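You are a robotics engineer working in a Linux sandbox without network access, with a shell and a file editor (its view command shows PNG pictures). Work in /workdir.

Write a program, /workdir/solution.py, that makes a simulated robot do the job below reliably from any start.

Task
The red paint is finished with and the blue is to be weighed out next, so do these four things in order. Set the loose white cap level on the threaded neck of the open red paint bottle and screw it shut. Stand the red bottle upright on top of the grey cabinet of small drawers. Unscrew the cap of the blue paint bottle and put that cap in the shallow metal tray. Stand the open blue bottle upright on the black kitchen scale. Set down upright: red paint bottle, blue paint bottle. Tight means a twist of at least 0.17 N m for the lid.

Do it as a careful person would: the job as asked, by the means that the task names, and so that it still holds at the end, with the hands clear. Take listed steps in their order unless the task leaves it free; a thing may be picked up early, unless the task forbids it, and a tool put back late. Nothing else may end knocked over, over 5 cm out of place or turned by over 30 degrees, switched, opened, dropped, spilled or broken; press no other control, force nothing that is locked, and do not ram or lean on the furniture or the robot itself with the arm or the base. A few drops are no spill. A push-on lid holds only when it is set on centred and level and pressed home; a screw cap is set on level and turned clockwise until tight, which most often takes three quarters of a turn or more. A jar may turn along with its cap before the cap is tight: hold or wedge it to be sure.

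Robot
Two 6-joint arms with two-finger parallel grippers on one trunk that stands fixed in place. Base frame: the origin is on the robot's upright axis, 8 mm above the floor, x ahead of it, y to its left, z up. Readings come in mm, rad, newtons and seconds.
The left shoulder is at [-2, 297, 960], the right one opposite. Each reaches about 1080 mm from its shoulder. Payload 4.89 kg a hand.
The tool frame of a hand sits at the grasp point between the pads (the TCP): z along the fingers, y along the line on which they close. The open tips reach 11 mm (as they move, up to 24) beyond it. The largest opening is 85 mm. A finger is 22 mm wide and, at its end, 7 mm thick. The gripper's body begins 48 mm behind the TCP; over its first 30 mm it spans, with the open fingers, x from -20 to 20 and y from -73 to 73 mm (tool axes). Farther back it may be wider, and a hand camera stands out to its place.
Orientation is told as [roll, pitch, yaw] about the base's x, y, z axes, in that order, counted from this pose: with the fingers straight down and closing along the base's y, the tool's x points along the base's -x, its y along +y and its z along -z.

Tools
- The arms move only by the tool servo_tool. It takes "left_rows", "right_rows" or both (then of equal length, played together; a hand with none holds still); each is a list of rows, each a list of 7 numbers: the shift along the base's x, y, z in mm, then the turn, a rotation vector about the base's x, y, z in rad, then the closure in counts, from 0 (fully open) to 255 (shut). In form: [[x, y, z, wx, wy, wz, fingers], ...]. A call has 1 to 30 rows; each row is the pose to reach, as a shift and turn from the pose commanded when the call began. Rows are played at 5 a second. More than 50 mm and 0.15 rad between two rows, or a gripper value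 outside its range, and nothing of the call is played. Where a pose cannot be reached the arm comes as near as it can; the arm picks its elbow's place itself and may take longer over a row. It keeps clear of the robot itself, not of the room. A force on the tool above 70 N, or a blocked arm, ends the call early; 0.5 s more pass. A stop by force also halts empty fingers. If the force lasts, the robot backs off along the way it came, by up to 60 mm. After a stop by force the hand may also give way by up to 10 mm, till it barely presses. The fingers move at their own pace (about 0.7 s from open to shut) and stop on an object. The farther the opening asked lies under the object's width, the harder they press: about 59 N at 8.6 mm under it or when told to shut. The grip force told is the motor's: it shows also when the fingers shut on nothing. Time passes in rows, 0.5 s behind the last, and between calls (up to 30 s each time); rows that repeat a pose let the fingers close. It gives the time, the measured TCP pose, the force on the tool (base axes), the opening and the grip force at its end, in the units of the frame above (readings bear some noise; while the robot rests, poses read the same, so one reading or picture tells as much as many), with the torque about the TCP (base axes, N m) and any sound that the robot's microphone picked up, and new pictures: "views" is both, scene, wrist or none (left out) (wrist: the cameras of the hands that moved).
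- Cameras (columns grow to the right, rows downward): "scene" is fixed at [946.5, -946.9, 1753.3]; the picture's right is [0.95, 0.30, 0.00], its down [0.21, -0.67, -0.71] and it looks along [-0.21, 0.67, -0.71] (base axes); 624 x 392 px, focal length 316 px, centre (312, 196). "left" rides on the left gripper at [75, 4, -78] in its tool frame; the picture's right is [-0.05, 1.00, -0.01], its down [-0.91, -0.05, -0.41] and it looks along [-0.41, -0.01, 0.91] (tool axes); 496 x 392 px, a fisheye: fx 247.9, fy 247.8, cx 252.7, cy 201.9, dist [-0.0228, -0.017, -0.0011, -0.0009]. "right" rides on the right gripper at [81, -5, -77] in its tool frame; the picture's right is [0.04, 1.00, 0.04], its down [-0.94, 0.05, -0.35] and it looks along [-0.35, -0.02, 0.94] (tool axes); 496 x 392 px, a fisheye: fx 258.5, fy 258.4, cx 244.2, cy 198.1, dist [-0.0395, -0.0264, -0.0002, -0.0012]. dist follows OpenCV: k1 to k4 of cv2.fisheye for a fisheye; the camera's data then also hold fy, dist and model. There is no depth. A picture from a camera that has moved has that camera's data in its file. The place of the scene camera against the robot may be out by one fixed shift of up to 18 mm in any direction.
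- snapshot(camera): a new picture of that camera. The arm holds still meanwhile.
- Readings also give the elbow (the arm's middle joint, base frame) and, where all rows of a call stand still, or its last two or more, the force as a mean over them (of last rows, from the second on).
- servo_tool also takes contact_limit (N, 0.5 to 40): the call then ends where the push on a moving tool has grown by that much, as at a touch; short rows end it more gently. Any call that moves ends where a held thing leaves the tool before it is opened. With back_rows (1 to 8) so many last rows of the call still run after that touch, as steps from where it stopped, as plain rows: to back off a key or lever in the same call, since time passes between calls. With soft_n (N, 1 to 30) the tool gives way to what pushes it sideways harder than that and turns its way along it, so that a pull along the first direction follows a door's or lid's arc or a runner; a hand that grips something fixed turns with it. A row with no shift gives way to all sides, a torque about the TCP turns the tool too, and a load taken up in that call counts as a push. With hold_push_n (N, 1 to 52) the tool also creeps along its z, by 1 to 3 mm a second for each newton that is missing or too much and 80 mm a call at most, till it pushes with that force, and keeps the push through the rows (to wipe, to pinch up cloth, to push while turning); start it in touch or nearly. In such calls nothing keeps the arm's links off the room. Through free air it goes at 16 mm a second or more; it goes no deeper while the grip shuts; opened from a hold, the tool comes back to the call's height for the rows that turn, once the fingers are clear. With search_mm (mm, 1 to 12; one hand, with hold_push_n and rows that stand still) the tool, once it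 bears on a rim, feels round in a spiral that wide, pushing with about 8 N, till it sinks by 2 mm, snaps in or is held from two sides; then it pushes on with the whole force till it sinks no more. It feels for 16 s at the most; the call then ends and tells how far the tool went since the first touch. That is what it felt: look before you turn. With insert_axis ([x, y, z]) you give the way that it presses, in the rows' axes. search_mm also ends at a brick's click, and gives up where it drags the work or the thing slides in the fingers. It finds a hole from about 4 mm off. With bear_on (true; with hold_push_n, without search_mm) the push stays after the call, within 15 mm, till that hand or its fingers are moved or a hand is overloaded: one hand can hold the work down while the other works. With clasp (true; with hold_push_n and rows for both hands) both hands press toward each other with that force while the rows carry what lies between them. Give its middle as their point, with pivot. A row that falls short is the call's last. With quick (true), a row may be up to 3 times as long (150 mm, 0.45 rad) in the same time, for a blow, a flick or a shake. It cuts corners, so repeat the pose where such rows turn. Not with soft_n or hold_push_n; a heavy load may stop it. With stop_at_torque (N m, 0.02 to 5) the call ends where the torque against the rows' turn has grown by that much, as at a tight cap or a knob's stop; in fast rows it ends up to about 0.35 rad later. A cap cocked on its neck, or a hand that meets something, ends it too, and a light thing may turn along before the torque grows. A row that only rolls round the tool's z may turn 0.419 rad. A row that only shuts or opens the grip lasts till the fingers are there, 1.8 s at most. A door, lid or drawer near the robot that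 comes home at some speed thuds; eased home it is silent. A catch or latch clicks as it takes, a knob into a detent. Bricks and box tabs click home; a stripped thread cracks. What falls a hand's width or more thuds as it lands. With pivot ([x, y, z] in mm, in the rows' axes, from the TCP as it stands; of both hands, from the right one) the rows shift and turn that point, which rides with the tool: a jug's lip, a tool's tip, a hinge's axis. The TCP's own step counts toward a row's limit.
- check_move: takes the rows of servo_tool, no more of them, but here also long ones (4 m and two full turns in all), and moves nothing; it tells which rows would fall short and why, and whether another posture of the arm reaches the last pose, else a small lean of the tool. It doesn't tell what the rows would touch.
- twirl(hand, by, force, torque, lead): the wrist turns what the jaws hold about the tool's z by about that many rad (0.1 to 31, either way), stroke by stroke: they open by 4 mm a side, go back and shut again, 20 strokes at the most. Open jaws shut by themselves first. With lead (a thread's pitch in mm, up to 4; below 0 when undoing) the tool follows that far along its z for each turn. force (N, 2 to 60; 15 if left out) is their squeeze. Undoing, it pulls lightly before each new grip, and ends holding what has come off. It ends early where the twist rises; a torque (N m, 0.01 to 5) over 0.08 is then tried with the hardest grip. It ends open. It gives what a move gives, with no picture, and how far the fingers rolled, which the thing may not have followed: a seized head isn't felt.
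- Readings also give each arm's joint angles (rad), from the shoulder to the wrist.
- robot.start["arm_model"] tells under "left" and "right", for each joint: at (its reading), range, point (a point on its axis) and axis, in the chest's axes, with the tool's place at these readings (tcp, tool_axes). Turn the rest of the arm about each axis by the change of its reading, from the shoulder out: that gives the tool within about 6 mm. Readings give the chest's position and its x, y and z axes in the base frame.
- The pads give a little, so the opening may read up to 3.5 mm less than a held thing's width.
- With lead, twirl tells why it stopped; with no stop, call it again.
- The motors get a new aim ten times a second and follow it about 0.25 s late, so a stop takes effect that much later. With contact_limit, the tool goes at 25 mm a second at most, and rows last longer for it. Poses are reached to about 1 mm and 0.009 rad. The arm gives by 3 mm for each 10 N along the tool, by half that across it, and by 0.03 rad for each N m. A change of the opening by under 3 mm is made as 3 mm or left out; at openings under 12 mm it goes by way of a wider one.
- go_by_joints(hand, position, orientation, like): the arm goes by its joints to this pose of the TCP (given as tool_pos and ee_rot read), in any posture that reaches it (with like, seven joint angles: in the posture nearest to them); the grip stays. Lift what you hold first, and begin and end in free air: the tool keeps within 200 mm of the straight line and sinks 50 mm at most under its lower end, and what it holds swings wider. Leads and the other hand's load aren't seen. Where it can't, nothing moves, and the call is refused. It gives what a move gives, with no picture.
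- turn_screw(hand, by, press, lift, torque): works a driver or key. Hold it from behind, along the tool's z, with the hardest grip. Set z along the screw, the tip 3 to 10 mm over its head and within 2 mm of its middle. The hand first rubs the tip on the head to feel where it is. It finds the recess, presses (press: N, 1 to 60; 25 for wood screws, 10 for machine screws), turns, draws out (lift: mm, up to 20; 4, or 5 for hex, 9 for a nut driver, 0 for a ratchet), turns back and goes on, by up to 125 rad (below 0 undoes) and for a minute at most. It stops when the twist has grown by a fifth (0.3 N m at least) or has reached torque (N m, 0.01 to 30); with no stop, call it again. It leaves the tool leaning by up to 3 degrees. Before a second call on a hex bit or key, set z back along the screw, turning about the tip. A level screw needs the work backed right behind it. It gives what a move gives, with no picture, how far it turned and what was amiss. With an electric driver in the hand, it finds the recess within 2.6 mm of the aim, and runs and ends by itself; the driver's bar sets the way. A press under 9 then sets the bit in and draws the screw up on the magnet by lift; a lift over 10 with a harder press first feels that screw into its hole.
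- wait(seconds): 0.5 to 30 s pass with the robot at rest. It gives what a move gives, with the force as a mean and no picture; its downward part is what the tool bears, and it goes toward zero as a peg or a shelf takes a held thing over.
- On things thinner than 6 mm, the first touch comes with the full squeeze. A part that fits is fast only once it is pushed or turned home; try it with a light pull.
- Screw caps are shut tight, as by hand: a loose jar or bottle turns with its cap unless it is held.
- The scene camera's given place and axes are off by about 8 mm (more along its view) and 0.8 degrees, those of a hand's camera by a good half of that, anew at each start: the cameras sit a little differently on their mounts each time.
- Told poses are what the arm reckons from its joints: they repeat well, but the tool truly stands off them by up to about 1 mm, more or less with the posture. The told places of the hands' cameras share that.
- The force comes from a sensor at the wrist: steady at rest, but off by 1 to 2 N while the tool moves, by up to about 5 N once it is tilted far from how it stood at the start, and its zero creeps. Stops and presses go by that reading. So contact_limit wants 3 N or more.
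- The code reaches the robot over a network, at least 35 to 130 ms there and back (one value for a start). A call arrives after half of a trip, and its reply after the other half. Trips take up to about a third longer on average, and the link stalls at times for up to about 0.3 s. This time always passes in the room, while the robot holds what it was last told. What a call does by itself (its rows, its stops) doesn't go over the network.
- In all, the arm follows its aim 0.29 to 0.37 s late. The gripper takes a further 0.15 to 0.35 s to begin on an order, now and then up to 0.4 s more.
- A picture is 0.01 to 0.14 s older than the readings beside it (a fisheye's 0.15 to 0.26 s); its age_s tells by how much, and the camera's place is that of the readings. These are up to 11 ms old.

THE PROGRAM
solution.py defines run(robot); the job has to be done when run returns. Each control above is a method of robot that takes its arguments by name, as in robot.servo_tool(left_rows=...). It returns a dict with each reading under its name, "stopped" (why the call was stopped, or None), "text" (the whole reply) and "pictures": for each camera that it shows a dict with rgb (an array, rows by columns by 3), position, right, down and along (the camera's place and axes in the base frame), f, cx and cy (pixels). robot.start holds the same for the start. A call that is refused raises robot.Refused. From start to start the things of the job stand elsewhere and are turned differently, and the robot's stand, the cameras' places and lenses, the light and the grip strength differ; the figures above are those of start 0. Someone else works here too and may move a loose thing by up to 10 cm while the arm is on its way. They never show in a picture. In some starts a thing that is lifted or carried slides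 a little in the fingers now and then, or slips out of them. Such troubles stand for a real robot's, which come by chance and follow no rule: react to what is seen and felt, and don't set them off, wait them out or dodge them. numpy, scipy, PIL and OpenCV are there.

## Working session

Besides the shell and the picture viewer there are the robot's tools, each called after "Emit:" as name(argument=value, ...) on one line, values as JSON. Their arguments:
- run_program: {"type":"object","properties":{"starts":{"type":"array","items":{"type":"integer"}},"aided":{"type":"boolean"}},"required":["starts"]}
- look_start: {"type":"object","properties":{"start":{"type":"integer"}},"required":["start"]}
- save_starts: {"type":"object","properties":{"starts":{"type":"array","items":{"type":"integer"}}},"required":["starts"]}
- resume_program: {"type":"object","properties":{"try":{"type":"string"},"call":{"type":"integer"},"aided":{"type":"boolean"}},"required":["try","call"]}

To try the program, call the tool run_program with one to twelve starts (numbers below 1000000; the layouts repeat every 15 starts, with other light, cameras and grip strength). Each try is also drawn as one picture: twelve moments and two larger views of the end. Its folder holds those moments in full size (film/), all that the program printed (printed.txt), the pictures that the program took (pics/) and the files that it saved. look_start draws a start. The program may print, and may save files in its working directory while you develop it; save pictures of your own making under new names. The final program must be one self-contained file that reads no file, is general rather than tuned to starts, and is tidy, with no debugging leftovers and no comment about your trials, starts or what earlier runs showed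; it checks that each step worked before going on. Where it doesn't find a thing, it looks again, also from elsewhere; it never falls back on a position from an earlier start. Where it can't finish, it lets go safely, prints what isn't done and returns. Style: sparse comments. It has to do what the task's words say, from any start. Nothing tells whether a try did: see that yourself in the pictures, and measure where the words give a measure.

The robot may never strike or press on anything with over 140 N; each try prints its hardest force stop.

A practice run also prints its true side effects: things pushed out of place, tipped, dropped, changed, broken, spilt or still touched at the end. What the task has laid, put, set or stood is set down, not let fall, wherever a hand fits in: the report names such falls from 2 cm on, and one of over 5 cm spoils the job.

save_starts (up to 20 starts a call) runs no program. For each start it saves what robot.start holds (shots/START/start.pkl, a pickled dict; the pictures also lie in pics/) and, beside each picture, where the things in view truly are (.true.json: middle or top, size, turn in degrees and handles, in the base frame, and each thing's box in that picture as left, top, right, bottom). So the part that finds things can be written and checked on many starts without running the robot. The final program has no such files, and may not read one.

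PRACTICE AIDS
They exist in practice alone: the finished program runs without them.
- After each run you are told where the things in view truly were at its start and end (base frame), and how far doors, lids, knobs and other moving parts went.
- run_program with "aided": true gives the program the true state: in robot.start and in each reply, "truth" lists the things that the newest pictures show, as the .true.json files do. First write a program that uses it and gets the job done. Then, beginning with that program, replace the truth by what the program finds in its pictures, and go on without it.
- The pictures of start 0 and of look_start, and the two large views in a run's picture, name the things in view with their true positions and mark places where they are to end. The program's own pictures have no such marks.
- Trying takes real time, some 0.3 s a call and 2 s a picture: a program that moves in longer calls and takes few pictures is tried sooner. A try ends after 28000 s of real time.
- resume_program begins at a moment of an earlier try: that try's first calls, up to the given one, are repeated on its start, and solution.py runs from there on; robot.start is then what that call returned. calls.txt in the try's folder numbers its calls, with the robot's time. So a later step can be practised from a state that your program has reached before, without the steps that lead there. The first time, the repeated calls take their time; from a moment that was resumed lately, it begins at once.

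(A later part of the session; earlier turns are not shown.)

```bash
cd /workdir && wc -l src/*.py && grep -n "cramp\|leeway" src/*.py
```

```text
  126 src/10_head.py
  308 src/20_arm.py
   88 src/30_view.py
  159 src/40_find.py
  259 src/45_round.py
  239 src/50_bench.py
  193 src/55_carry.py
  319 src/60_job.py
 1691 total
src/20_arm.py:111:    def joint_clearance(self, q, ignore=(), opening=None, load=None, others=None, leeway=0):
src/20_arm.py:117:                gap = np.minimum(gap, (solid.distance(centres[:, 3:]) - radii[3:]).min(1) - max(0, solid.margin - leeway))
src/20_arm.py:149:        """Straight legs cost their length, and more where they are cramped or take a load high or off the counter."""
src/55_carry.py:25:    def cramp(self, name, poses, ignore=(), others=None):
src/55_carry.py:29:        return sum(tightness(self.arm.clearance(backed(shifted(poses, rise), back), leeway=leeway, **conditions))
src/55_carry.py:30:                   for rise, back, leeway in stops) / 2
src/55_carry.py:53:        room = np.min([arm.clearance(shifted(poses, shift), ignore=(name,), opening=0, leeway=8) for shift in (0, 14 * UP, stroke)], 0)
src/55_carry.py:113:            costs = self.cramp(name, poses) + 0.1 * arm.effort(poses) + norm(feet - feet[0]) / 100 + later(poses)
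src/55_carry.py:147:                costs = self.cramp(name, poses) + (self.cramp(name, ends) + 0.15 * spins).min(1) + abs(lean - 0.45) + roll / 4
src/55_carry.py:158:            return zip((Grasp(pose, cap.foot, 0) for pose in poses), self.cramp("cap", poses))
src/55_carry.py:163:        """Give a fallen thing a quarter turn; where it lies too cramped for that, lay it somewhere roomier."""
src/55_carry.py:172:                costs = self.cramp(name, poses)
src/55_carry.py:174:                yield from zip(turned, costs + self.cramp(name, turned[0].stances(feet)).min() + 1000 * (lean < 0))
src/55_carry.py:179:            return np.min([self.cramp(name, self.low_grasps(spots, poses[:, 3], *angles, offset))
src/60_job.py:38:        """Poses for holding a bottle there, how cramped they are for both hands, and which would cover the loose cap."""
src/60_job.py:52:                covers[i] = np.sort(self.carrier.cramp("cap", fetching, (name,), held))[2] > 2
src/60_job.py:64:                    cost += self.carrier.cramp(name, self.carrier.bottle_grasps(spot)).min()
```

```bash
cd /workdir && cat src/10_head.py src/20_arm.py
```

```text
"""Cap the red paint and stand it on the cabinet; uncap the blue paint and stand it on the scale.

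One hand fetches, carries and turns; the other holds each bottle on the counter meanwhile.
A pose is [x, y, z, heading, lean, roll]: the fingers lean from straight down toward the
heading, and at roll 0 the hand's camera trails behind them. Units are mm, rad, N and N m.
"""
from dataclasses import dataclass, field, replace
from itertools import product

import cv2
import numpy as np
from scipy.optimize import least_squares, minimize
from scipy.sparse import coo_matrix, csgraph
from scipy.spatial.transform import Rotation

UP = np.array([0.0, 0.0, 1.0])
DOWN = np.diag([-1.0, 1.0, -1.0])
FULL_OPENING, FINGERTIP = 85.3, 23.5
NO_LOAD = np.zeros((0, 4))
NOBODY = (np.zeros((0, 3)), np.zeros(0))
HEADINGS = np.arange(-12, 12) * np.pi / 12


class Trouble(Exception):
    """A step did not work out."""


def norm(v):
    return np.linalg.norm(v, axis=-1)


def unit(v):
    return v / norm(v)[..., None]


def wrap(angle):
    return angle - 2 * np.pi * np.round(angle / (2 * np.pi))


def level(angle):
    """Horizontal unit vectors."""
    return np.stack([np.cos(angle), np.sin(angle), np.zeros_like(angle)], -1)


def bearing(vector):
    return np.arctan2(vector[..., 1], vector[..., 0])


def grid(*axes):
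    return np.array(list(product(*axes)), float)


def joined(options):
    return [np.concatenate(part) for part in zip(*options)]


def tool_axes(pose):
    return Rotation.from_euler("ZYZ", np.asarray(pose)[..., 3:] * [1, -1, 1]).as_matrix() @ DOWN


def shifted(pose, shift):
    moved = np.array(pose, float)
    moved[..., :3] += shift
    return moved


def backed(pose, distance):
    return shifted(pose, -distance * tool_axes(pose)[..., 2])


def change(start, end):
    """The shortest change from one pose to another."""
    difference = end - start
    difference[..., 3:] = wrap(difference[..., 3:])
    return difference


def span(difference):
    """The size of a change of pose, as a length."""
    heading, lean, roll = np.moveaxis(difference[..., 3:], -1, 0)
    return np.maximum(norm(difference[..., :3]), 280 * np.hypot(np.abs(heading) + np.abs(roll), lean))


def poses_at(point, angles):
    return np.hstack([np.broadcast_to(point, (len(angles), 3)), angles])


def tightness(room, wanted=20):
    """The cost of having only this much room."""
    return np.where(room > 0, 3 * np.maximum(0, 1 - room / wanted) ** 2, 1000)


def tip_reach(opening):
    return 24.0 - 13.0 * (opening / FULL_OPENING) ** 3


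@dataclass(eq=False)
class Solid:
    """An upright box or cylinder, given by the middle of its foot; a hollow one is only its wall."""
    foot: np.ndarray
    height: float
    half: tuple = (0.0, 0.0)
    yaw: float = 0.0
    radius: float = 0.0
    margin: float = 8.0
    hollow: bool = False

    @property
    def axes(self):
        return np.array([level(self.yaw), level(self.yaw + np.pi / 2), UP])

    def at(self, local):
        return self.foot + np.asarray(local) @ self.axes

    def local(self, points):
        return (points - self.foot) @ self.axes.T

    def outside(self, points):
        """Signed distance from the outline as seen from above."""
        d = np.abs(self.local(points)[..., :2]) - self.half
        return norm(np.maximum(d, 0)) + np.minimum(d.max(-1), 0) - self.radius

    def distance(self, points):
        side = np.abs(self.outside(points)) if self.hollow else self.outside(points)
        rise = np.abs(points[..., 2] - self.foot[2] - self.height / 2) - self.height / 2
        return np.hypot(np.maximum(side, 0), np.maximum(rise, 0)) + np.minimum(np.maximum(side, rise), 0)
class Arm:
    """Kinematics, clearance and motion of one arm."""

    def __init__(self, rig, name):
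        self.rig, self.name = rig, name
        start = rig.reply
        model = start["arm_model"][name]
        chest = np.array(start["chest position"])
        points, axes = np.array(model["point"]) + chest, np.array(model["axis"])
        self.base, self.sign = points[0], axes[0][2]
        self.limits = np.delete(model["range"], 2, 0)
        self.offsets = (points[[1, 3, 5]] - self.base) @ axes[1]
        self.upper = norm(np.cross(points[3] - points[1], axes[1]))
        self.fore = norm(np.cross(points[4] - points[3], axes[1]))
        wrist = points[5] + axes[5] * ((points[6] - points[5]) @ axes[5])
        self.link, self.hand = norm(wrist - points[5]), norm(model["tcp"] + chest - wrist)
        self.aim, self.aim_axes = self.position, self.axes
        self.camera = (start["pictures"][name]["position"] - self.aim) @ self.axes
        self.gaze = start["pictures"][name]["along"] @ self.axes
        self.pose = np.r_[self.aim, np.arctan2(-self.axes[1, 0], -self.axes[0, 0]), 0, 0]
        self.flipped = False
        self.opening = FULL_OPENING
        self.load = NO_LOAD
        self.trail, self.care = [], {}

    def reading(self, what):
        return np.array(self.rig.reply[f"{self.name}_{what}"], float)

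    @property
    def position(self):
        return self.reading("tool_pos")

    @property
    def axes(self):
        return Rotation.from_euler("xyz", self.reading("ee_rot")).as_matrix() @ DOWN

    @property
    def width(self):
        return float(self.reading("grip_width"))

    @property
    def empty(self):
        return self.width < self.opening + 1.2

    @property
    def joints(self):
        return np.delete(self.reading("joint angles"), 2)

    def solve(self, poses, flipped=None):
        """Joint angles for these poses, and how far each pose stays from the arm's limits."""
        axes = tool_axes(poses)
        wrist = poses[:, :3] - axes[:, :, 2] * self.hand - self.base
        out = np.sqrt(np.maximum(norm(wrist[:, :2]) ** 2 - self.offsets[2] ** 2, 1))
        swing = bearing(wrist) - np.arctan2(self.offsets[2], out)
        m = Rotation.from_rotvec(-swing[:, None] * UP).as_matrix() @ axes @ DOWN
        pitch = np.arctan2(m[:, 0, 2], m[:, 2, 2])
        sway = -np.arcsin(np.clip(m[:, 1, 2], -1, 1))
        spin = np.arctan2(m[:, 1, 0], m[:, 1, 1])
        if self.flipped if flipped is None else flipped:
            pitch, sway, spin = pitch + np.pi, np.pi - sway, spin + np.pi
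        r, h = out - self.link * np.cos(pitch), wrist[:, 2] + self.link * np.sin(pitch)
        bend = (r * r + h * h - self.upper ** 2 - self.fore ** 2) / (2 * self.upper * self.fore)
        elbow = np.arccos(np.clip(bend, -1, 1))
        lift = np.arctan2(r, h) - np.arctan2(self.fore * np.sin(elbow), self.upper + self.fore * np.cos(elbow))
        middle = self.limits[3].mean()
        q = np.stack([wrap(self.sign * swing), lift, elbow, wrap(lift + elbow - pitch - middle) + middle,
                      wrap(np.pi / 2 - self.sign * sway), wrap(-self.sign * spin)], -1)
        spare = np.minimum(q - self.limits[:, 0], self.limits[:, 1] - q) - [0.1, 0.1, 0.12, 0.1, 0.1, 0.04]
        return q, np.min([spare.min(-1), np.abs(np.cos(sway)) - 0.3, (out - 130) / 200], axis=0)

    def hand_spheres(self, opening):
        tip, y = tip_reach(opening), opening / 2
        finger = [(x, y + dy, tip - dz, r) for x in (-6, 6)
                  for dy, dz, r in ((5, 6, 6), (7, 14, 7), (8, 25, 8), (12, 38, 10))]
        finger += [(0, y + 20, tip - 46, 14), (0, 50, -66, 23), (0, 17, -70, 22)]
        body = [(0, 0, -112, 39), (0, 0, -150, 41), (0, 0, -195, 41), (-41, 0, -79, 17), (-41, 0, -94, 17),
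                (*(self.camera - 11 * self.gaze), 23), (50, 0, -105, 16)]
        return np.vstack([finger, np.multiply(finger, [1, -1, 1, 1]), body])

    def link_spheres(self, q):
        """Spheres round the links, from the base out, and the tool's place and axes."""
        swing = self.sign * q[:, 0]
        out, side = level(swing), level(swing + np.pi / 2)

        def along(angle):
            return out * np.sin(angle)[:, None] + UP * np.cos(angle)[:, None]

        upper, fore = self.upper * along(q[:, 1]), self.fore * along(q[:, 1] + q[:, 2])
        pitch = q[:, 1] + q[:, 2] - q[:, 3]
        link = self.link * along(pitch + np.pi / 2)
        turn = np.stack([pitch, self.sign * (np.pi / 2 - q[:, 4]), -self.sign * q[:, 5]], -1)
        axes = (Rotation.from_rotvec(swing[:, None] * UP) * Rotation.from_euler("YXZ", turn)).as_matrix() @ DOWN
        shoulder, elbow, end = (self.base + side * offset for offset in self.offsets)
        elbow, end = elbow + upper, end + upper + fore
        spheres = [(self.base + 0 * out, 68), (self.base + 0 * out - 90 * UP, 70)]
        spheres += [(shoulder + upper * k, r) for k, r in ((0, 70), (.2, 50), (.4, 48), (.6, 48), (.8, 50), (1, 70))]
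        spheres += [(elbow + fore * k, r) for k, r in ((0, 68), (.2, 45), (.35, 42), (.5, 42), (.65, 42), (.8, 42), (1, 52))]
        spheres += [((elbow + fore + end) / 2, 44), (end, 54), (end + link / 2, 44), (end + link, 54)]
        centres = np.stack([centre for centre, _ in spheres], 1)
        return centres, np.array([r for _, r in spheres], float), end + link + axes[:, :, 2] * self.hand, axes

    def spheres(self, q, opening, load):
        centres, radii, tcp, axes = self.link_spheres(q)
        hand = np.vstack([self.hand_spheres(opening), load])
        return np.concatenate([centres, tcp[:, None] + hand[:, :3] @ axes.transpose(0, 2, 1)], 1), np.r_[radii, hand[:, 3]]

    def body(self):
        centres, radii = self.spheres(self.joints[None], self.width, self.load)
        return centres[0], radii

    def joint_clearance(self, q, ignore=(), opening=None, load=None, others=None, leeway=0):
        centres, radii = self.spheres(q, max(self.opening, self.width) if opening is None else opening,
                                      self.load if load is None else load)
        gap = np.full(len(q), np.inf)
        for name, solid in self.rig.solids.items():
            if name not in ignore and name != self.rig.carried:
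                gap = np.minimum(gap, (solid.distance(centres[:, 3:]) - radii[3:]).min(1) - max(0, solid.margin - leeway))
        for hand, links, margin in ((18, np.s_[:7], 10), (19, np.s_[13:15], 32)):
            own = norm(centres[:, hand:, None] - centres[:, None, links]) - radii[hand:, None] - radii[links]
            gap = np.minimum(gap, own.min((1, 2)) - margin)
        for centre, radius in zip(*(others or self.rig.partner(self).body())):
            gap = np.minimum(gap, (norm(centres - centre) - radii).min(1) - radius - 3)
        return gap

    def clearance(self, poses, flipped=None, **conditions):
        """Room to spare at each pose; far below zero where it is out of reach."""
        q, spare = self.solve(poses, flipped)
        gap = np.where(spare > 0, 6 + 120 * spare, -1000)
        if (spare > 0).any():
            gap[spare > 0] = np.minimum(gap[spare > 0], self.joint_clearance(q[spare > 0], **conditions))
        return gap

    def effort(self, poses):
        return np.abs(self.solve(poses)[0] - self.joints) @ [1, 1, 1, 0.6, 0.6, 0.7]

    def waypoints(self, ends, count):
        """Free poses above, behind and round about the two ends of a way."""
        random = self.rig.random
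        cloud = ends[0] + random.uniform(-0.3, 1.3, (count, 1)).clip(0, 1) * change(*ends)
        scatter = [150, 150, 0, 2, 0 if self.load.size else 0.4, 0.6 * abs(change(*ends)[5])]
        cloud += random.normal(0, scatter, (count, 6)) * random.uniform(0, 1, (count, 1))
        cloud[:, 2] += random.exponential(90, count)
        heights = np.r_[ends[:, 2].max() + np.array([0, 30, 70, 140]), ends[:, 2].min() + np.array([30, 70, 140])]
        exits = [shifted(end, (z - end[2]) * UP) for end in ends for z in heights if z > end[2] + 1]
        nodes = np.vstack([*exits, backed(ends, 40), backed(ends, 100), cloud])
        return nodes[self.clearance(nodes) > 0]

    def leg_costs(self, starts, changes, ends):
        """Straight legs cost their length, and more where they are cramped or take a load high or off the counter."""
        counts = (span(changes) // 14).astype(int) + 2
        firsts, leg = np.cumsum(counts) - counts, np.repeat(np.arange(len(counts)), counts)
        poses = starts[leg] + changes[leg] * ((np.arange(len(leg)) - firsts[leg]) / (counts - 1)[leg])[:, None]
        q, spare = self.solve(poses)
        jumps = np.r_[False, (np.abs(np.diff(q, axis=0)).max(1) > 0.45) & (np.diff(leg) == 0)]
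        blocked = np.maximum.reduceat(jumps | (spare < min(0, spare[0] - 0.01)), firsts)
        gap, open_ = np.zeros(len(poses)), ~blocked[leg]
        end_gaps = self.joint_clearance(self.solve(ends)[0])
        if open_.any():
            gap[open_] = self.joint_clearance(q[open_])
        away = span(change(ends[:, None], poses[None]))
        blocked |= np.maximum.reduceat(gap < min(0, end_gaps[0] - 2) * np.maximum(0, 1 - (away[0] / 180) ** 2), firsts)
        rate = 1 + 0.4 * np.maximum(0, np.minimum(25, (end_gaps[:, None] + 0.3 * away).min(0)) - gap)
        if self.load.size:
            counter = self.rig.solids["counter"]
            rate += counter.distance(poses[:, :3]) / 70 + np.clip(counter.outside(poses[:, :3]) / 25 + 3, 0, 4)
        return np.where(blocked, np.inf, np.add.reduceat(rate, firsts) / counts * (span(changes) + 30))

    def route(self, goal):
        """The cheapest clear way to the goal through a cloud of waypoints, or None."""
        ends = np.array([self.pose, goal])
        for count in (0, 100, 400):
            nodes = np.vstack([ends, self.waypoints(ends, count)]) if count else ends
            nearest = np.argsort(span(change(nodes[:, None], nodes[None])), 1)[:, 1:7]
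            pairs = np.unique(np.sort([(i, j) for i, row in enumerate(nearest) for j in (0, 1, *row) if j != i]), axis=0)
            changes = change(nodes[pairs[:, 0]], nodes[pairs[:, 1]])
            costs = self.leg_costs(nodes[pairs[:, 0]], changes, ends)
            graph = coo_matrix((costs, pairs.T), (len(nodes),) * 2)
            totals, onward = csgraph.dijkstra(graph, directed=False, indices=1, return_predecessors=True)
            if totals[0] < (np.inf if count else 1.3 * span(changes[0]) + 80):
                stops, node = [self.pose], 0
                while node != 1:
                    stops.append(stops[-1] + change(nodes[node], nodes[onward[node]]))
                    node = onward[node]
                return stops[1:]
        return None

    def play(self, poses, **options):
        """Send one call's worth of poses and keep track of the commanded pose."""
        poses = np.array(poses)
        axes = tool_axes(poses)
        turns = Rotation.from_matrix(axes @ self.aim_axes.T).as_rotvec()
        closure = np.full((len(poses), 1), np.clip(255 * (1 - self.opening / FULL_OPENING), 0, 255))
        rows = np.hstack([poses[:, :3] - self.aim, turns, closure])
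        stopped = self.rig.call("servo_tool", **{self.name + "_rows": rows.tolist()}, **options)["stopped"]
        start = self.pose
        self.pose, self.aim, self.aim_axes = poses[-1], poses[-1, :3], axes[-1]
        if stopped or "hold_push_n" in options or norm(self.position - self.aim) > 4:
            misses = norm(poses[:, :3] - self.position) + 100 * norm((axes - self.axes).reshape(-1, 9))
            self.pose, self.trail = poses[misses.argmin()], [start, *poses[:misses.argmin()]]
            self.resync()
        if self.load.size and (self.empty or "left the tool" in str(stopped)):
            raise Trouble("the load has slipped out of the fingers")
        return stopped

    def resync(self):
        self.aim, self.aim_axes = self.position, self.axes
        error = Rotation.from_matrix(tool_axes(self.pose).T @ self.axes).as_rotvec()
        self.pose = np.r_[self.aim, self.pose[3:]]
        if abs(error[2]) > 0.02:
            self.pose[5 if self.pose[4] else 3] -= error[2]

    def follow(self, stops, step=32, **options):
        """Go through the stops with an eased start and end; returns why it was cut short, if it was."""
        fine = np.vstack([self.pose] + [np.linspace(a, b, int(4 * span(b - a) / step) + 2)[1:]
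                                        for a, b in zip([self.pose] + stops, stops)])
        last = len(fine) - 1
        marks = [min(1, last)]
        while marks[-1] < last:
            marks.append(marks[-1] + min(4, len(marks) + 1, (last - marks[-1] + 1) // 2))
        for part in np.array_split(fine[marks], -(-len(marks) // 26)):
            stopped = self.play(part, **options)
            if stopped or norm(self.position - part[-1, :3]) > 4:
                return stopped
        return None

    def line(self, goal, step=20, **options):
        stopped = self.follow([self.pose + change(self.pose, goal)], step, **options)
        if stopped or norm(self.position - goal[:3]) > 6:
            raise Trouble(f"the {self.name} hand was stopped: {stopped}")

    def travel(self, goals, costs=(0,)):
        """Go to the cheapest of these poses that can be reached by a clear way; returns which it was."""
        goals = np.atleast_2d(goals)
        for i in np.argsort(costs)[:8]:
            if self.pose[4] == 0:
                self.pose = np.r_[self.pose[:3], self.pose[3] + self.pose[5] - goals[i, 5], 0, goals[i, 5]]
            stops = self.route(goals[i]) if costs[i] < 100 else None
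            if stops:
                stopped = self.follow(stops, **self.care)
                if stopped:
                    self.shy_away()
                    raise Trouble(f"the {self.name} hand was stopped: {stopped}")
                if norm(self.position - goals[i, :3]) < 4:
                    return i
        raise Trouble(f"the {self.name} hand has no clear way")

    def shy_away(self):
        """After a knock: go back a little, keep off that place, and move gently from now on."""
        place, self.care = self.position, {"contact_limit": 15}
        self.follow(self.trail[:-4:-1], 12)
        self.rig.solids[f"knock {len(self.rig.solids)}"] = Solid(place - 15 * UP, 30, radius=45, margin=0)

    def feel(self, shift, force=4):
        """Creep along the shift; True if something was touched."""
        count = int(np.clip(norm(shift) / 1.5, 2, 30))
        stopped = self.play(np.linspace(self.pose, shifted(self.pose, shift), count + 1)[1:], contact_limit=force)
        if stopped and "force on the tool changed" not in stopped:
            raise Trouble(f"the {self.name} hand was stopped: {stopped}")
        return bool(stopped)

    def reach_in(self, pose, distance):
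        self.line(backed(pose, distance))
        if self.feel(pose[:3] - self.pose[:3], 5) and norm(pose[:3] - self.position) > 4:
            self.line(backed(self.pose, distance))
            raise Trouble(f"something is in the way of the {self.name} hand")

    def grip(self, opening):
        if opening != self.opening:
            self.opening = opening
            self.play([self.pose])
        return self.width

    def flip_to(self, pose):
        """Swing the wrist over into its other posture."""
        q = self.solve(pose[None], flipped=True)[0][0]
        angles = Rotation.from_matrix(tool_axes(pose) @ DOWN).as_euler("xyz")
        self.rig.call("go_by_joints", hand=self.name, position=pose[:3].tolist(), orientation=angles.tolist(),
                      like=np.insert(q, 2, 0).tolist())
        if np.abs(self.joints - q).max() > 0.1:
            raise Trouble(f"the {self.name} wrist did not swing over")
        self.flipped, self.pose, self.aim, self.aim_axes = True, pose, pose[:3], tool_axes(pose)


class Rig:
    """The robot, its last readings, and the solids that its arms must keep clear of."""

    def __init__(self, robot):
        self.robot, self.reply = robot, robot.start
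        self.carried = None
        self.random = np.random.default_rng(0)
        self.arms = {name: Arm(self, name) for name in ("left", "right")}
        self.solids = {"shelf": Solid(np.array([40.0, 0, 750]), 50, (140, 550), margin=10),
                       "mast": Solid(np.array([-60.0, 0, 800]), 900, radius=30, margin=10)}

    def partner(self, arm):
        return next(other for other in self.arms.values() if other is not arm)

    def bodies(self):
        centres, radii = zip(*(arm.body() for arm in self.arms.values()))
        return np.vstack(centres), np.concatenate(radii)

    def call(self, tool, **arguments):
        try:
            reply = getattr(self.robot, tool)(**arguments)
        except self.robot.Refused as refusal:
            raise Trouble(f"{tool} was refused: {refusal}") from None
        self.reply = {**self.reply, **reply}
        return reply
```

```bash
cd /workdir && cat src/55_carry.py
```

```text
GRIP_HEIGHT, STAND_OFF = 66, 110


@dataclass
class Grasp:
    """A pose for taking a thing, the point of it that it is to rest on, and the lean for setting it down."""
    pose: np.ndarray
    foot: np.ndarray
    end_lean: float

    def stances(self, feet):
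        """The poses that set the thing down on these feet."""
        angles = grid(HEADINGS, [self.end_lean], [self.pose[5]])
        offsets = tool_axes(poses_at(self.foot, angles)) @ ((self.foot - self.pose[:3]) @ tool_axes(self.pose))
        return np.vstack([poses_at(foot - offsets, angles) for foot in feet])


class Carrier:
    """Picks bottles and caps up and sets them down with the hand that looks."""

    def __init__(self, bench):
        self.bench, self.rig, self.solids, self.arm = bench, bench.rig, bench.solids, bench.arm
        self.grasp = None

    def cramp(self, name, poses, ignore=(), others=None):
        """The cost of coming in along the fingers to each pose, and of lifting from it."""
        stops = ((6 * UP, 0, 7), (25 * UP, 0, 7), (0, STAND_OFF / 2, 0), (0, STAND_OFF, 0))
        conditions = dict(ignore=(name, *ignore), opening=2 * self.solids[name].radius + 18, load=NO_LOAD, others=others)
        return sum(tightness(self.arm.clearance(backed(shifted(poses, rise), back), leeway=leeway, **conditions))
                   for rise, back, leeway in stops) / 2

    @staticmethod
    def bottle_grasps(foot, lean=0.45, roll=0):
        return poses_at(foot + GRIP_HEIGHT * UP, grid(HEADINGS, [lean], [roll]))

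    @staticmethod
    def low_grasps(foot, headings=HEADINGS, lean=0, roll=0, offset=0):
        """Poses with the fingertips just above what a low thing lies on."""
        tips = foot + level(headings) * (4 * np.sin(lean) - offset) + (2.5 + 11 * abs(np.sin(lean))) * UP
        return backed(poses_at(tips, np.c_[headings, np.tile([lean, roll], (len(tips), 1))]), FINGERTIP)

    def draw_out(self, name):
        """Draw a low thing a little way out of a tight or far spot, with the fingertips resting on it."""
        arm, thing = self.arm, self.solids[name]
        ways = level(HEADINGS)
        points = thing.at(grid([-thing.half[0], 0, thing.half[0]], [0], [0]))[:, None] + np.multiply.outer([12, 40, 80], ways)[:, None]
        room = [solid.outside(points) * (-2 if other == "counter" else 1) for other, solid in self.solids.items() if other != name]
        inward = ways @ unit(arm.base - thing.foot) * max(0, norm(arm.base - thing.foot) - 850) / 2
        stroke = 1.6 * thing.radius * ways[(np.minimum(room, 90).min((0, 2)).sum(0) + inward).argmax()]
        poses = poses_at(thing.foot + thing.height * UP - stroke / 8, grid(HEADINGS, [0, 0.3, 0.6, 0.9, 1.2], HEADINGS[::6]))
        axes = tool_axes(poses)
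        poses = shifted(poses, np.einsum("pij,pj->pi", axes, np.sign(axes[:, 2].round(2)) * [11, 7, 0] - FINGERTIP * UP))
        room = np.min([arm.clearance(shifted(poses, shift), ignore=(name,), opening=0, leeway=8) for shift in (0, 14 * UP, stroke)], 0)
        arm.grip(0)
        ready = shifted(poses, stroke + 30 * UP)
        costs = tightness(room + 6) + tightness(arm.clearance(ready), 5) + poses[:, 4] + 0.1 * arm.effort(poses)
        arm.line(shifted(poses[arm.travel(ready, costs)], 14 * UP))
        if arm.feel(-22 * UP):
            arm.line(shifted(arm.pose, -2.5 * UP))
            arm.line(shifted(arm.pose, stroke), step=2, contact_limit=20)
        arm.line(shifted(arm.pose, 25 * UP), step=8)
        self.bench.locate(name)

    def pick(self, name, options):
        """Stand off from the cheapest grasp till the thing is seen to keep still there, then take it."""
        arm, blind, size = self.arm, [], 2 * self.solids[name].radius
        for _ in range(8):
            if self.solids[name].height > 50 or min(cost for _, cost in options(self.solids[name])) < 100:
                break
            self.draw_out(name)
        arm.grip(size + 18)
        for _ in range(5):
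            known = self.solids[name]
            grasps, costs = zip(*options(known))
            poses = np.array([grasp.pose for grasp in grasps])
            costs += 0.05 * arm.effort(poses) + sum(3 * (np.abs(wrap(poses[:, 3] - heading)) < 0.8) for heading in blind)
            chosen = arm.travel(backed(poses, STAND_OFF), costs)
            if name == "cap" and name in self.bench.fallen:
                break
            if not self.bench.spot(name, [self.bench.shoot()], known.foot):
                blind.append(poses[chosen, 3])
                self.bench.locate(name)
            elif norm(self.solids[name].foot - known.foot) < 8 and self.solids[name].up @ known.up > 0.95:
                break
            if abs(self.solids[name].up[2]) != abs(known.up[2]):
                raise Trouble(f"{name}: it lies otherwise than it seemed to")
        else:
            raise Trouble(f"{name}: not seen in front of the fingers")
        grasp = list(options(self.solids[name]))[chosen][0]
        arm.reach_in(grasp.pose, 55)
        if abs(arm.grip(0.76 * size) - size) > 4.5 or arm.empty:
            raise Trouble(f"{name}: not in the fingers")
        self.lift(name, grasp)

    def lift(self, name, grasp):
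        thing, arm = self.solids[name], self.arm
        middle = thing.foot + thing.height / 2 * UP
        centres = middle + np.outer([-1, 0, 1], thing.up) * max(thing.half[0], thing.height / 2 - thing.radius)
        self.rig.carried, self.grasp = name, grasp
        arm.load = np.c_[(centres - arm.pose[:3]) @ tool_axes(arm.pose), np.full(3, thing.radius)]
        arm.line(shifted(arm.pose, 18 * UP))

    def release(self, foot, spare=18):
        thing = self.solids[self.rig.carried]
        thing.foot, thing.up = foot, (tool_axes(self.arm.pose) @ tool_axes(self.grasp.pose).T @ thing.up).round(2)
        self.rig.carried, self.arm.load = None, NO_LOAD
        self.arm.grip(2 * thing.radius + spare)

    def put(self, name, feet, support=None, later=lambda poses: 0):
        arm = self.arm
        poses, feet = self.grasp.stances(feet), np.repeat(feet, len(HEADINGS), 0)
        for _ in range(4):
            costs = self.cramp(name, poses) + 0.1 * arm.effort(poses) + norm(feet - feet[0]) / 100 + later(poses)
            chosen = arm.travel(shifted(poses, 25 * UP), costs)
            shift = track(self.bench.shoot(), support) if support else np.zeros(3)
            if not shift.any():
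                break
            feet, poses = feet + shift, shifted(poses, shift)
        else:
            raise Trouble(f"{name}: its place does not keep still")
        if not arm.feel(-33 * UP):
            raise Trouble(f"{name}: nothing was felt under it")
        self.release(feet[chosen])
        arm.line(backed(poses[chosen], STAND_OFF))
        if name in self.bench.fallen or not self.bench.spot(name, [self.bench.shoot()], feet[chosen]):
            self.bench.locate(name)
        if norm(self.solids[name].foot - feet[chosen]) > 20:
            raise Trouble(f"{name}: not where it was put")

    def put_aside(self, name):
        """Set the load down on a free spot or, if there is no way to one, on the counter right below."""
        arm = self.arm
        try:
            self.put(name, self.bench.free_spots(name)[:40:4])
        except Trouble:
            rest = self.bench.top + (self.grasp.pose[:3] - self.grasp.foot)[2]
            if not self.rig.carried or not arm.feel((rest - 8 - arm.pose[2]) * UP) or arm.pose[2] > rest + 10:
                raise
            self.release(np.r_[arm.pose[:2], self.bench.top])

    def move_bottle(self, name, feet, support=None):
        def options(bottle):
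            for lean, roll in product((0.45, 0.25, 0.65, 0.85), (0, np.pi)):
                poses = self.bottle_grasps(bottle.foot, lean, roll)
                ends = Grasp(poses[0], bottle.foot, lean).stances(feet)
                spins = np.abs(self.arm.solve(poses)[0][:, 5, None] - self.arm.solve(ends)[0][:, 5])
                costs = self.cramp(name, poses) + (self.cramp(name, ends) + 0.15 * spins).min(1) + abs(lean - 0.45) + roll / 4
                yield from zip((Grasp(pose, bottle.foot, lean) for pose in poses), costs)

        self.pick(name, options)
        self.put(name, feet, support)
        if self.solids[name].up[2] < 1:
            raise Trouble(f"the {name} bottle does not stand")

    def pick_cap(self):
        def options(cap):
            poses = self.low_grasps(cap.foot, HEADINGS if cap.up[2] else cap.yaw + HEADINGS[::12])
            return zip((Grasp(pose, cap.foot, 0) for pose in poses), self.cramp("cap", poses))

        self.pick("cap", options)

    def tip_up(self, name):
        """Give a fallen thing a quarter turn; where it lies too cramped for that, lay it somewhere roomier."""
        feet = self.bench.free_spots(name, 60)[:60:5]
        offset = 0 if name == "cap" else 13

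        def options(thing):
            headings = HEADINGS if thing.up[2] else bearing(-thing.up[None])
            reach = thing.radius if thing.up[2] else CAP_HEIGHT / 2 if name == "cap" else thing.half[0] + thing.radius
            for lean, roll in product(np.arange(-0.6, 1, 0.19), (0, np.pi)):
                poses = self.low_grasps(thing.foot, headings, lean, roll, offset)
                costs = self.cramp(name, poses)
                turned = [Grasp(pose, thing.foot + thing.height / 2 * UP + reach * level(pose[3]), lean - np.pi / 2) for pose in poses]
                yield from zip(turned, costs + self.cramp(name, turned[0].stances(feet)).min() + 1000 * (lean < 0))
                yield from zip((Grasp(pose, thing.foot, lean) for pose in poses), costs + 8 + abs(lean))

        def later(poses):
            spots = np.repeat(feet, len(HEADINGS), 0)
            return np.min([self.cramp(name, self.low_grasps(spots, poses[:, 3], *angles, offset))
                           for angles in ((0.54, 0), (0.73, np.pi))], 0) * (self.grasp.end_lean == self.grasp.pose[4])

        self.pick(name, options)
        self.put(name, feet, later=later)

    def stand_up(self, name):
        """Find the thing, and stand it up if it has fallen over."""
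        self.bench.locate(name)
        for _ in range(9):
            if self.solids[name].up[2] == 1:
                self.bench.fallen.discard(name)
                return
            self.tip_up(name)
        raise Trouble(f"{name}: it cannot be stood up")
```

```bash
cd /workdir && cat src/60_job.py
```

```text
HOLD_HEIGHT, HOLD_REACH = 58, 950
CAP_GRIP = 10
SCRAP_RADIUS = 10
FAULTS = (Trouble, ArithmeticError, LookupError, ValueError)


class Job:
    def __init__(self, robot):
        self.rig = Rig(robot)
        self.bench, self.solids = Bench(self.rig), self.rig.solids
        self.carrier = Carrier(self.bench)
        self.holder, self.worker = self.rig.arms["left"], self.rig.arms["right"]
        self.rim_height = None
        self.scraps = None

    # Holding a bottle while its cap is turned

    def ready_holder(self):
        """Turn the holding hand over, so that it can reach in level with its camera on top."""
        arm = self.holder
        arm.opening = 70
        arm.travel(np.array([330, 250, 1300, 0, 0, 0.0]))
        gates = grid([330, 370, 410], [60, 100], [1200, 1250], [-0.9], [1.42], [np.pi])
        swings = np.linspace(arm.joints, arm.solve(gates, flipped=True)[0], 20)
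        room = arm.joint_clearance(swings.reshape(-1, 6)).reshape(20, -1).min(0)
        arm.flip_to(gates[np.minimum(room, arm.clearance(gates, flipped=True) + 50).argmax()])

    def let_go(self):
        arm = self.holder
        if arm.opening < 70:
            arm.grip(70)
            arm.line(backed(arm.pose, 70))
        rests = grid([250, 320, 390], [200, 280, 360, 440], [1150, 1300], [-0.3, 0.2, 0.7], [0.9, 1.42, 2.0], [np.pi])
        costs = tightness(arm.clearance(rests), 30) - self.solids["counter"].outside(rests[:, :3]) / 200
        arm.travel(rests, costs + 0.1 * arm.effort(rests))

    def hold_options(self, foot, name):
        """Poses for holding a bottle there, how cramped they are for both hands, and which would cover the loose cap."""
        holder, worker = self.holder, self.worker
        poses = poses_at(foot + HOLD_HEIGHT * UP, grid(HEADINGS, [np.pi / 2 - 0.06], [np.pi]))
        turning = np.vstack([poses_at(foot + z * UP, grid(HEADINGS[1::2], [0], [0])) for z in (110, 150)])
        room = np.min([holder.clearance(backed(poses, back), ignore=(name, "cap", "counter"), opening=70, others=NOBODY)
                       for back in (0, 35, 70)], 0)
        costs, covers = tightness(room), np.zeros(len(poses), bool)
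        for i in np.nonzero(costs < 100)[0]:
            centres, radii = holder.spheres(holder.solve(poses[i:i + 1])[0], 70, NO_LOAD)
            links = centres[0, :17], radii[:17]
            costs[i] += tightness(np.sort(worker.clearance(turning, others=links, ignore=(name,), opening=40))[2])
            if costs[i] < 100 and "cap" in self.solids and self.rig.carried != "cap":
                held = np.vstack([centres[0], foot + [[0], [40], [80]] * UP]), np.r_[radii, 25, 25, 25]
                fetching = self.carrier.low_grasps(self.solids["cap"].foot)
                covers[i] = np.sort(self.carrier.cramp("cap", fetching, (name,), held))[2] > 2
        return poses, costs + 0.9 * covers, covers

    def work_spot(self, name):
        """The nearest place where both hands can work on the bottle, and its cost."""
        foot = self.solids[name].foot
        best, best_cost = foot, min(100, self.hold_options(foot, name)[1].min() - 1)
        for spot in self.bench.free_spots(name):
            cost = norm(spot - foot) / 400
            if cost < best_cost and norm(spot - self.holder.base) < HOLD_REACH:
                cost += self.hold_options(spot, name)[1].min()
                if cost < best_cost:
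                    cost += self.carrier.cramp(name, self.carrier.bottle_grasps(spot)).min()
                if cost < best_cost:
                    best, best_cost = spot, cost
        return best, best_cost

    def make_room(self, name):
        """Carry the bottle to its work spot, after the blue one if that stands in the way."""
        spot, cost = self.work_spot(name)
        if cost > 2.5 and name != "blue" and norm(self.solids["blue"].foot - self.holder.base) < HOLD_REACH:
            spots = self.bench.free_spots("blue")
            self.carrier.stand_up("blue")
            self.carrier.move_bottle("blue", spots[norm(spots - self.holder.base) > HOLD_REACH + 20][:40:4])
            spot, cost = self.work_spot(name)
        if cost == 100:
            raise Trouble(f"there is no room to hold the {name} bottle")
        if norm(spot - self.solids[name].foot) > 0:
            self.carrier.move_bottle(name, [spot])
        self.watch(name)

    def watch(self, name):
        """Check from straight above, and from across the holding hand, that the bottle has kept its place."""
        foot = self.solids[name].foot
        holds, costs, _ = self.hold_options(foot, name)
        poses = poses_at(foot + 190 * UP, grid(HEADINGS, [0], [0]))
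        facing = np.abs(wrap(HEADINGS - holds[costs.argmin(), 3] - np.pi))
        self.worker.travel(poses, tightness(self.worker.clearance(poses)) + facing + 0.15 * self.worker.effort(poses))
        if not self.bench.spot(name, [self.bench.shoot()], foot) or norm(self.solids[name].foot - foot) > 10:
            raise Trouble(f"the {name} bottle has moved")

    def hold(self, name):
        arm = self.holder
        poses, costs, _ = self.hold_options(self.solids[name].foot, name)
        pose = poses[arm.travel(backed(poses, 70), costs + 0.05 * arm.effort(poses))]
        self.watch(name)
        arm.reach_in(np.r_[self.solids[name].foot + HOLD_HEIGHT * UP, pose[3:]], 55)
        if not 29 < arm.grip(0) < 41:
            raise Trouble(f"the {name} bottle is not held")
        self.watch(name)

    # Caps

    def touch_top(self, name):
        foot = self.solids[name].foot
        return self.bench.touch([foot + 102 * UP], 16, (name,))

    def twirl(self, by, torque):
        arm = self.worker
        reply = self.rig.call("twirl", hand=arm.name, by=by, force=30, lead=4.0 if by > 0 else -4.0, torque=torque)
        arm.resync()
        arm.opening = arm.width
        return reply["stopped"] or ""

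    def unscrew(self, name):
        """Turn the cap of a held bottle off its thread; returns the grasp on it."""
        arm, top = self.worker, self.touch_top(name)
        arm.grip(42)
        if arm.feel((top + CAP_GRIP - arm.pose[2]) * UP, 5):
            raise Trouble("the fingers did not get down beside the cap")
        if not 20.5 < arm.grip(19) < 28:
            raise Trouble(f"there is no cap on the {name} bottle")
        if "come off" not in self.twirl(-14, 1.0) or not 20.5 < arm.grip(19) < 28:
            raise Trouble("the cap did not come off")
        foot = arm.pose[:3] - (CAP_GRIP + CAP_HEIGHT) * UP
        self.solids["cap"] = Round.posed(CAP, foot, UP, margin=3)
        self.bench.fallen.discard("cap")
        return Grasp(arm.pose, foot, 0)

    def seat_cap(self, rim):
        """Slip the cap over the neck, feeling round for it if the cap comes down on the rim."""
        arm = self.worker
        poses = poses_at(rim + 45 * UP, grid(HEADINGS, [0], [0]))
        arm.travel(poses, tightness(arm.clearance(poses, ignore=("red",))) + 0.3 * arm.effort(poses))
        touched = arm.feel(-33 * UP)
        if touched and arm.position[2] > rim[2] + 21:
            arm.play([arm.pose] * 3, hold_push_n=8, search_mm=7)
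        if not touched or arm.position[2] > rim[2] + 21:
            arm.line(np.r_[rim + 45 * UP, arm.pose[3:]])
            raise Trouble("the cap did not go onto the neck")
        self.carrier.release(rim, 8)
        del self.solids["cap"]

    def tray_poses(self, rise=0):
        """Poses, as upright as the reach allows, that put the cap down between the scraps; their spots and their costs."""
        arm, options = self.worker, []
        spots = tray_floor(self.solids["tray"], 4, 21)
        spots = np.array(peaks(spots, norm(spots[:, None] - self.scraps).min(1, initial=99) - norm(spots - spots.mean(0)) / 4, 24, 5))
        spheres = np.vstack([arm.hand_spheres(30), arm.load])
        for lean in np.arange(0, 1.25, 0.15):
            angles = grid(HEADINGS, [lean], HEADINGS[::2] if lean else [0])
            places = np.repeat(spots, len(angles), 0)
            poses = backed(np.c_[places, np.tile(angles, (len(spots), 1))], CAP_GRIP + CAP_HEIGHT)
            poses[:, 2] += rise + 12 * np.sin(lean)
            room = np.min([arm.clearance(shifted(poses, z * UP), opening=30, load=NO_LOAD) for z in (4, 20, 45)], 0)
            places, poses, room = places[room > 0], poses[room > 0], room[room > 0]
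            if len(poses):
                centres = poses[:, None, :3] + spheres[:, :3] @ tool_axes(poses).transpose(0, 2, 1)
                gaps = (norm(centres[:, :, None] - self.scraps) - spheres[:, 3:] - SCRAP_RADIUS).min((1, 2), initial=7)
                costs = tightness(room, 6) + 0.3 * (7 - gaps) + 3 * lean + 0.05 * arm.effort(poses)
                options.append((poses, places, costs))
                if costs.min() < 3 * lean + 1.5:
                    break
        if not options and rise > TRAY_HEIGHT:
            raise Trouble("the tray is out of reach")
        return joined(options) if options else self.tray_poses(rise + 8)

    def view_tray(self, turns=(0, -1.5)):
        facing = self.solids["counter"].yaw + np.pi / 2
        views = [self.bench.locate("tray", 260, facing + turn, 0.45) for turn in turns]
        self.bench.spot("tray", views, self.solids["tray"].foot)
        return views

    def lay_in_tray(self):
        arm = self.worker
        for allowed in (6, 6, 15, 15):
            poses, places, costs = self.tray_poses()
            chosen = arm.travel(shifted(poses, 45 * UP), costs)
            if track(self.bench.shoot(), self.solids["tray"]).any():
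                self.scraps = find_scraps(self.view_tray(), self.solids["tray"])
                continue
            if not (arm.feel(-55 * UP) or arm.feel(-25 * UP)):
                raise Trouble("the tray was not felt")
            if arm.position[2] < poses[chosen, 2] + allowed:
                self.carrier.release(places[chosen], 6)
            arm.line(shifted(poses[chosen], 45 * UP))
            if not self.rig.carried:
                return
            self.scraps = np.vstack([self.scraps, places[chosen]])
        raise Trouble("the cap does not go down into the tray")

    def cap_in_tray(self):
        known = self.solids["cap"]
        for turns in ((0, -1.5), (-0.8, 1)):
            views = self.view_tray(turns)
            spots = tray_floor(self.solids["tray"], 3, 15)
            cap = find_fallen_cap(views, spots[(norm(spots[:, None] - self.scraps) > 15).all(1)], [], known)
            if cap and (cap.quality > 0.35 or norm(cap.foot - known.foot) < 8):
                return True
        return False

    # The steps

    def survey(self):
        self.bench.find_furniture()
        if not self.holder.flipped:
            self.ready_holder()
        self.let_go()
        self.bench.explore()

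    def cap_red(self):
        arm = self.worker
        self.carrier.stand_up("red")
        self.make_room("red")
        top = self.touch_top("red")
        self.rim_height = self.rim_height or top
        capped = top > self.rim_height + 2
        if not capped and "cap" in self.bench.fallen:
            self.carrier.stand_up("cap")
        _, costs, covers = self.hold_options(self.solids["red"].foot, "red")
        if covers[costs.argmin()] and not capped:
            self.carrier.pick_cap()
        self.watch("red")
        self.hold("red")
        if capped:
            self.carrier.lift("cap", self.unscrew("red"))
        elif not self.rig.carried:
            self.carrier.pick_cap()
        self.seat_cap(np.r_[self.solids["red"].foot[:2], self.rim_height])
        outcome = self.twirl(12, 0.32)
        arm.grip(42)
        arm.line(shifted(arm.pose, 30 * UP))
        proud = self.touch_top("red") - self.rim_height
        arm.line(shifted(arm.pose, 40 * UP))
        if "rose to the torque" not in outcome or not 2 < proud < 5.2:
            raise Trouble("the cap is not screwed home")

    def shelve_red(self):
        cabinet = self.solids["cabinet"]
        self.let_go()
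        self.carrier.stand_up("red")
        if cabinet.outside(self.solids["red"].foot) > -30:
            self.carrier.move_bottle("red", cabinet.at(grid([0, -50, 50, -100, 100], [-10], [cabinet.height])))

    def uncap_blue(self):
        stray = "cap" in self.solids and self.bench.search("cap")
        if "cap" in self.solids and not stray and self.cap_in_tray():
            return
        self.scraps = find_scraps(self.view_tray(), self.solids["tray"])
        if stray:
            self.carrier.pick_cap()
        else:
            self.carrier.stand_up("blue")
            self.make_room("blue")
            self.hold("blue")
            grasp = self.unscrew("blue")
            self.let_go()
            self.carrier.lift("cap", grasp)
        self.lay_in_tray()
        if not self.cap_in_tray():
            if self.bench.spot("cap", self.bench.overview()):
                raise Trouble("the cap lies outside the tray")
            print("In doubt: the cap was set down in the tray, but does not show there")

    def weigh_blue(self):
        self.let_go()
        self.carrier.stand_up("blue")
        self.bench.locate("scale", 420)
        pan = self.solids["scale"].at(PAN_AT)
        if norm(self.solids["blue"].foot - pan) > 35:
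            self.carrier.move_bottle("blue", [pan], self.solids["scale"])
        self.bench.look_at(pan, 420, ignore=("blue",))

    def recover(self):
        """Empty both hands safely and bring them clear."""
        arm, name = self.worker, self.rig.carried
        if name:
            self.solids[name].foot = np.r_[arm.position[:2], self.bench.top]
            if arm.empty:
                self.rig.carried, arm.load = None, NO_LOAD
                self.bench.fallen.add(name)
            else:
                self.carrier.put_aside(name)
        arm.grip(max(arm.width, min(arm.width + 20, 60)))
        if arm.clearance(arm.pose[None]) < 15:
            arm.line(backed(arm.pose, 70))
        if "counter" in self.solids and self.holder.flipped:
            self.let_go()
            self.bench.take_stock(self.bench.overview(), *self.bench.fallen & {"cap"})

    def attempt(self, step):
        for _ in range(5):
            try:
                step()
                return True
            except FAULTS as trouble:
                print(f"{step.__name__}: {trouble}")
            for _ in range(3):
                try:
                    self.recover()
                    break
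                except FAULTS as trouble:
                    print(f"recovering: {trouble}")
        return False


def run(robot):
    job = Job(robot)
    steps = [(job.survey, "finding the things"),
             (job.cap_red, "screwing the cap on the red bottle"),
             (job.shelve_red, "standing the red bottle on the cabinet"),
             (job.uncap_blue, "putting the blue bottle's cap in the tray"),
             (job.weigh_blue, "standing the blue bottle on the scale")]
    for i, (step, _) in enumerate(steps):
        if not job.attempt(step):
            print("Not done:", "; ".join(text for _, text in steps[i:]))
            return
    print("Done.")
```

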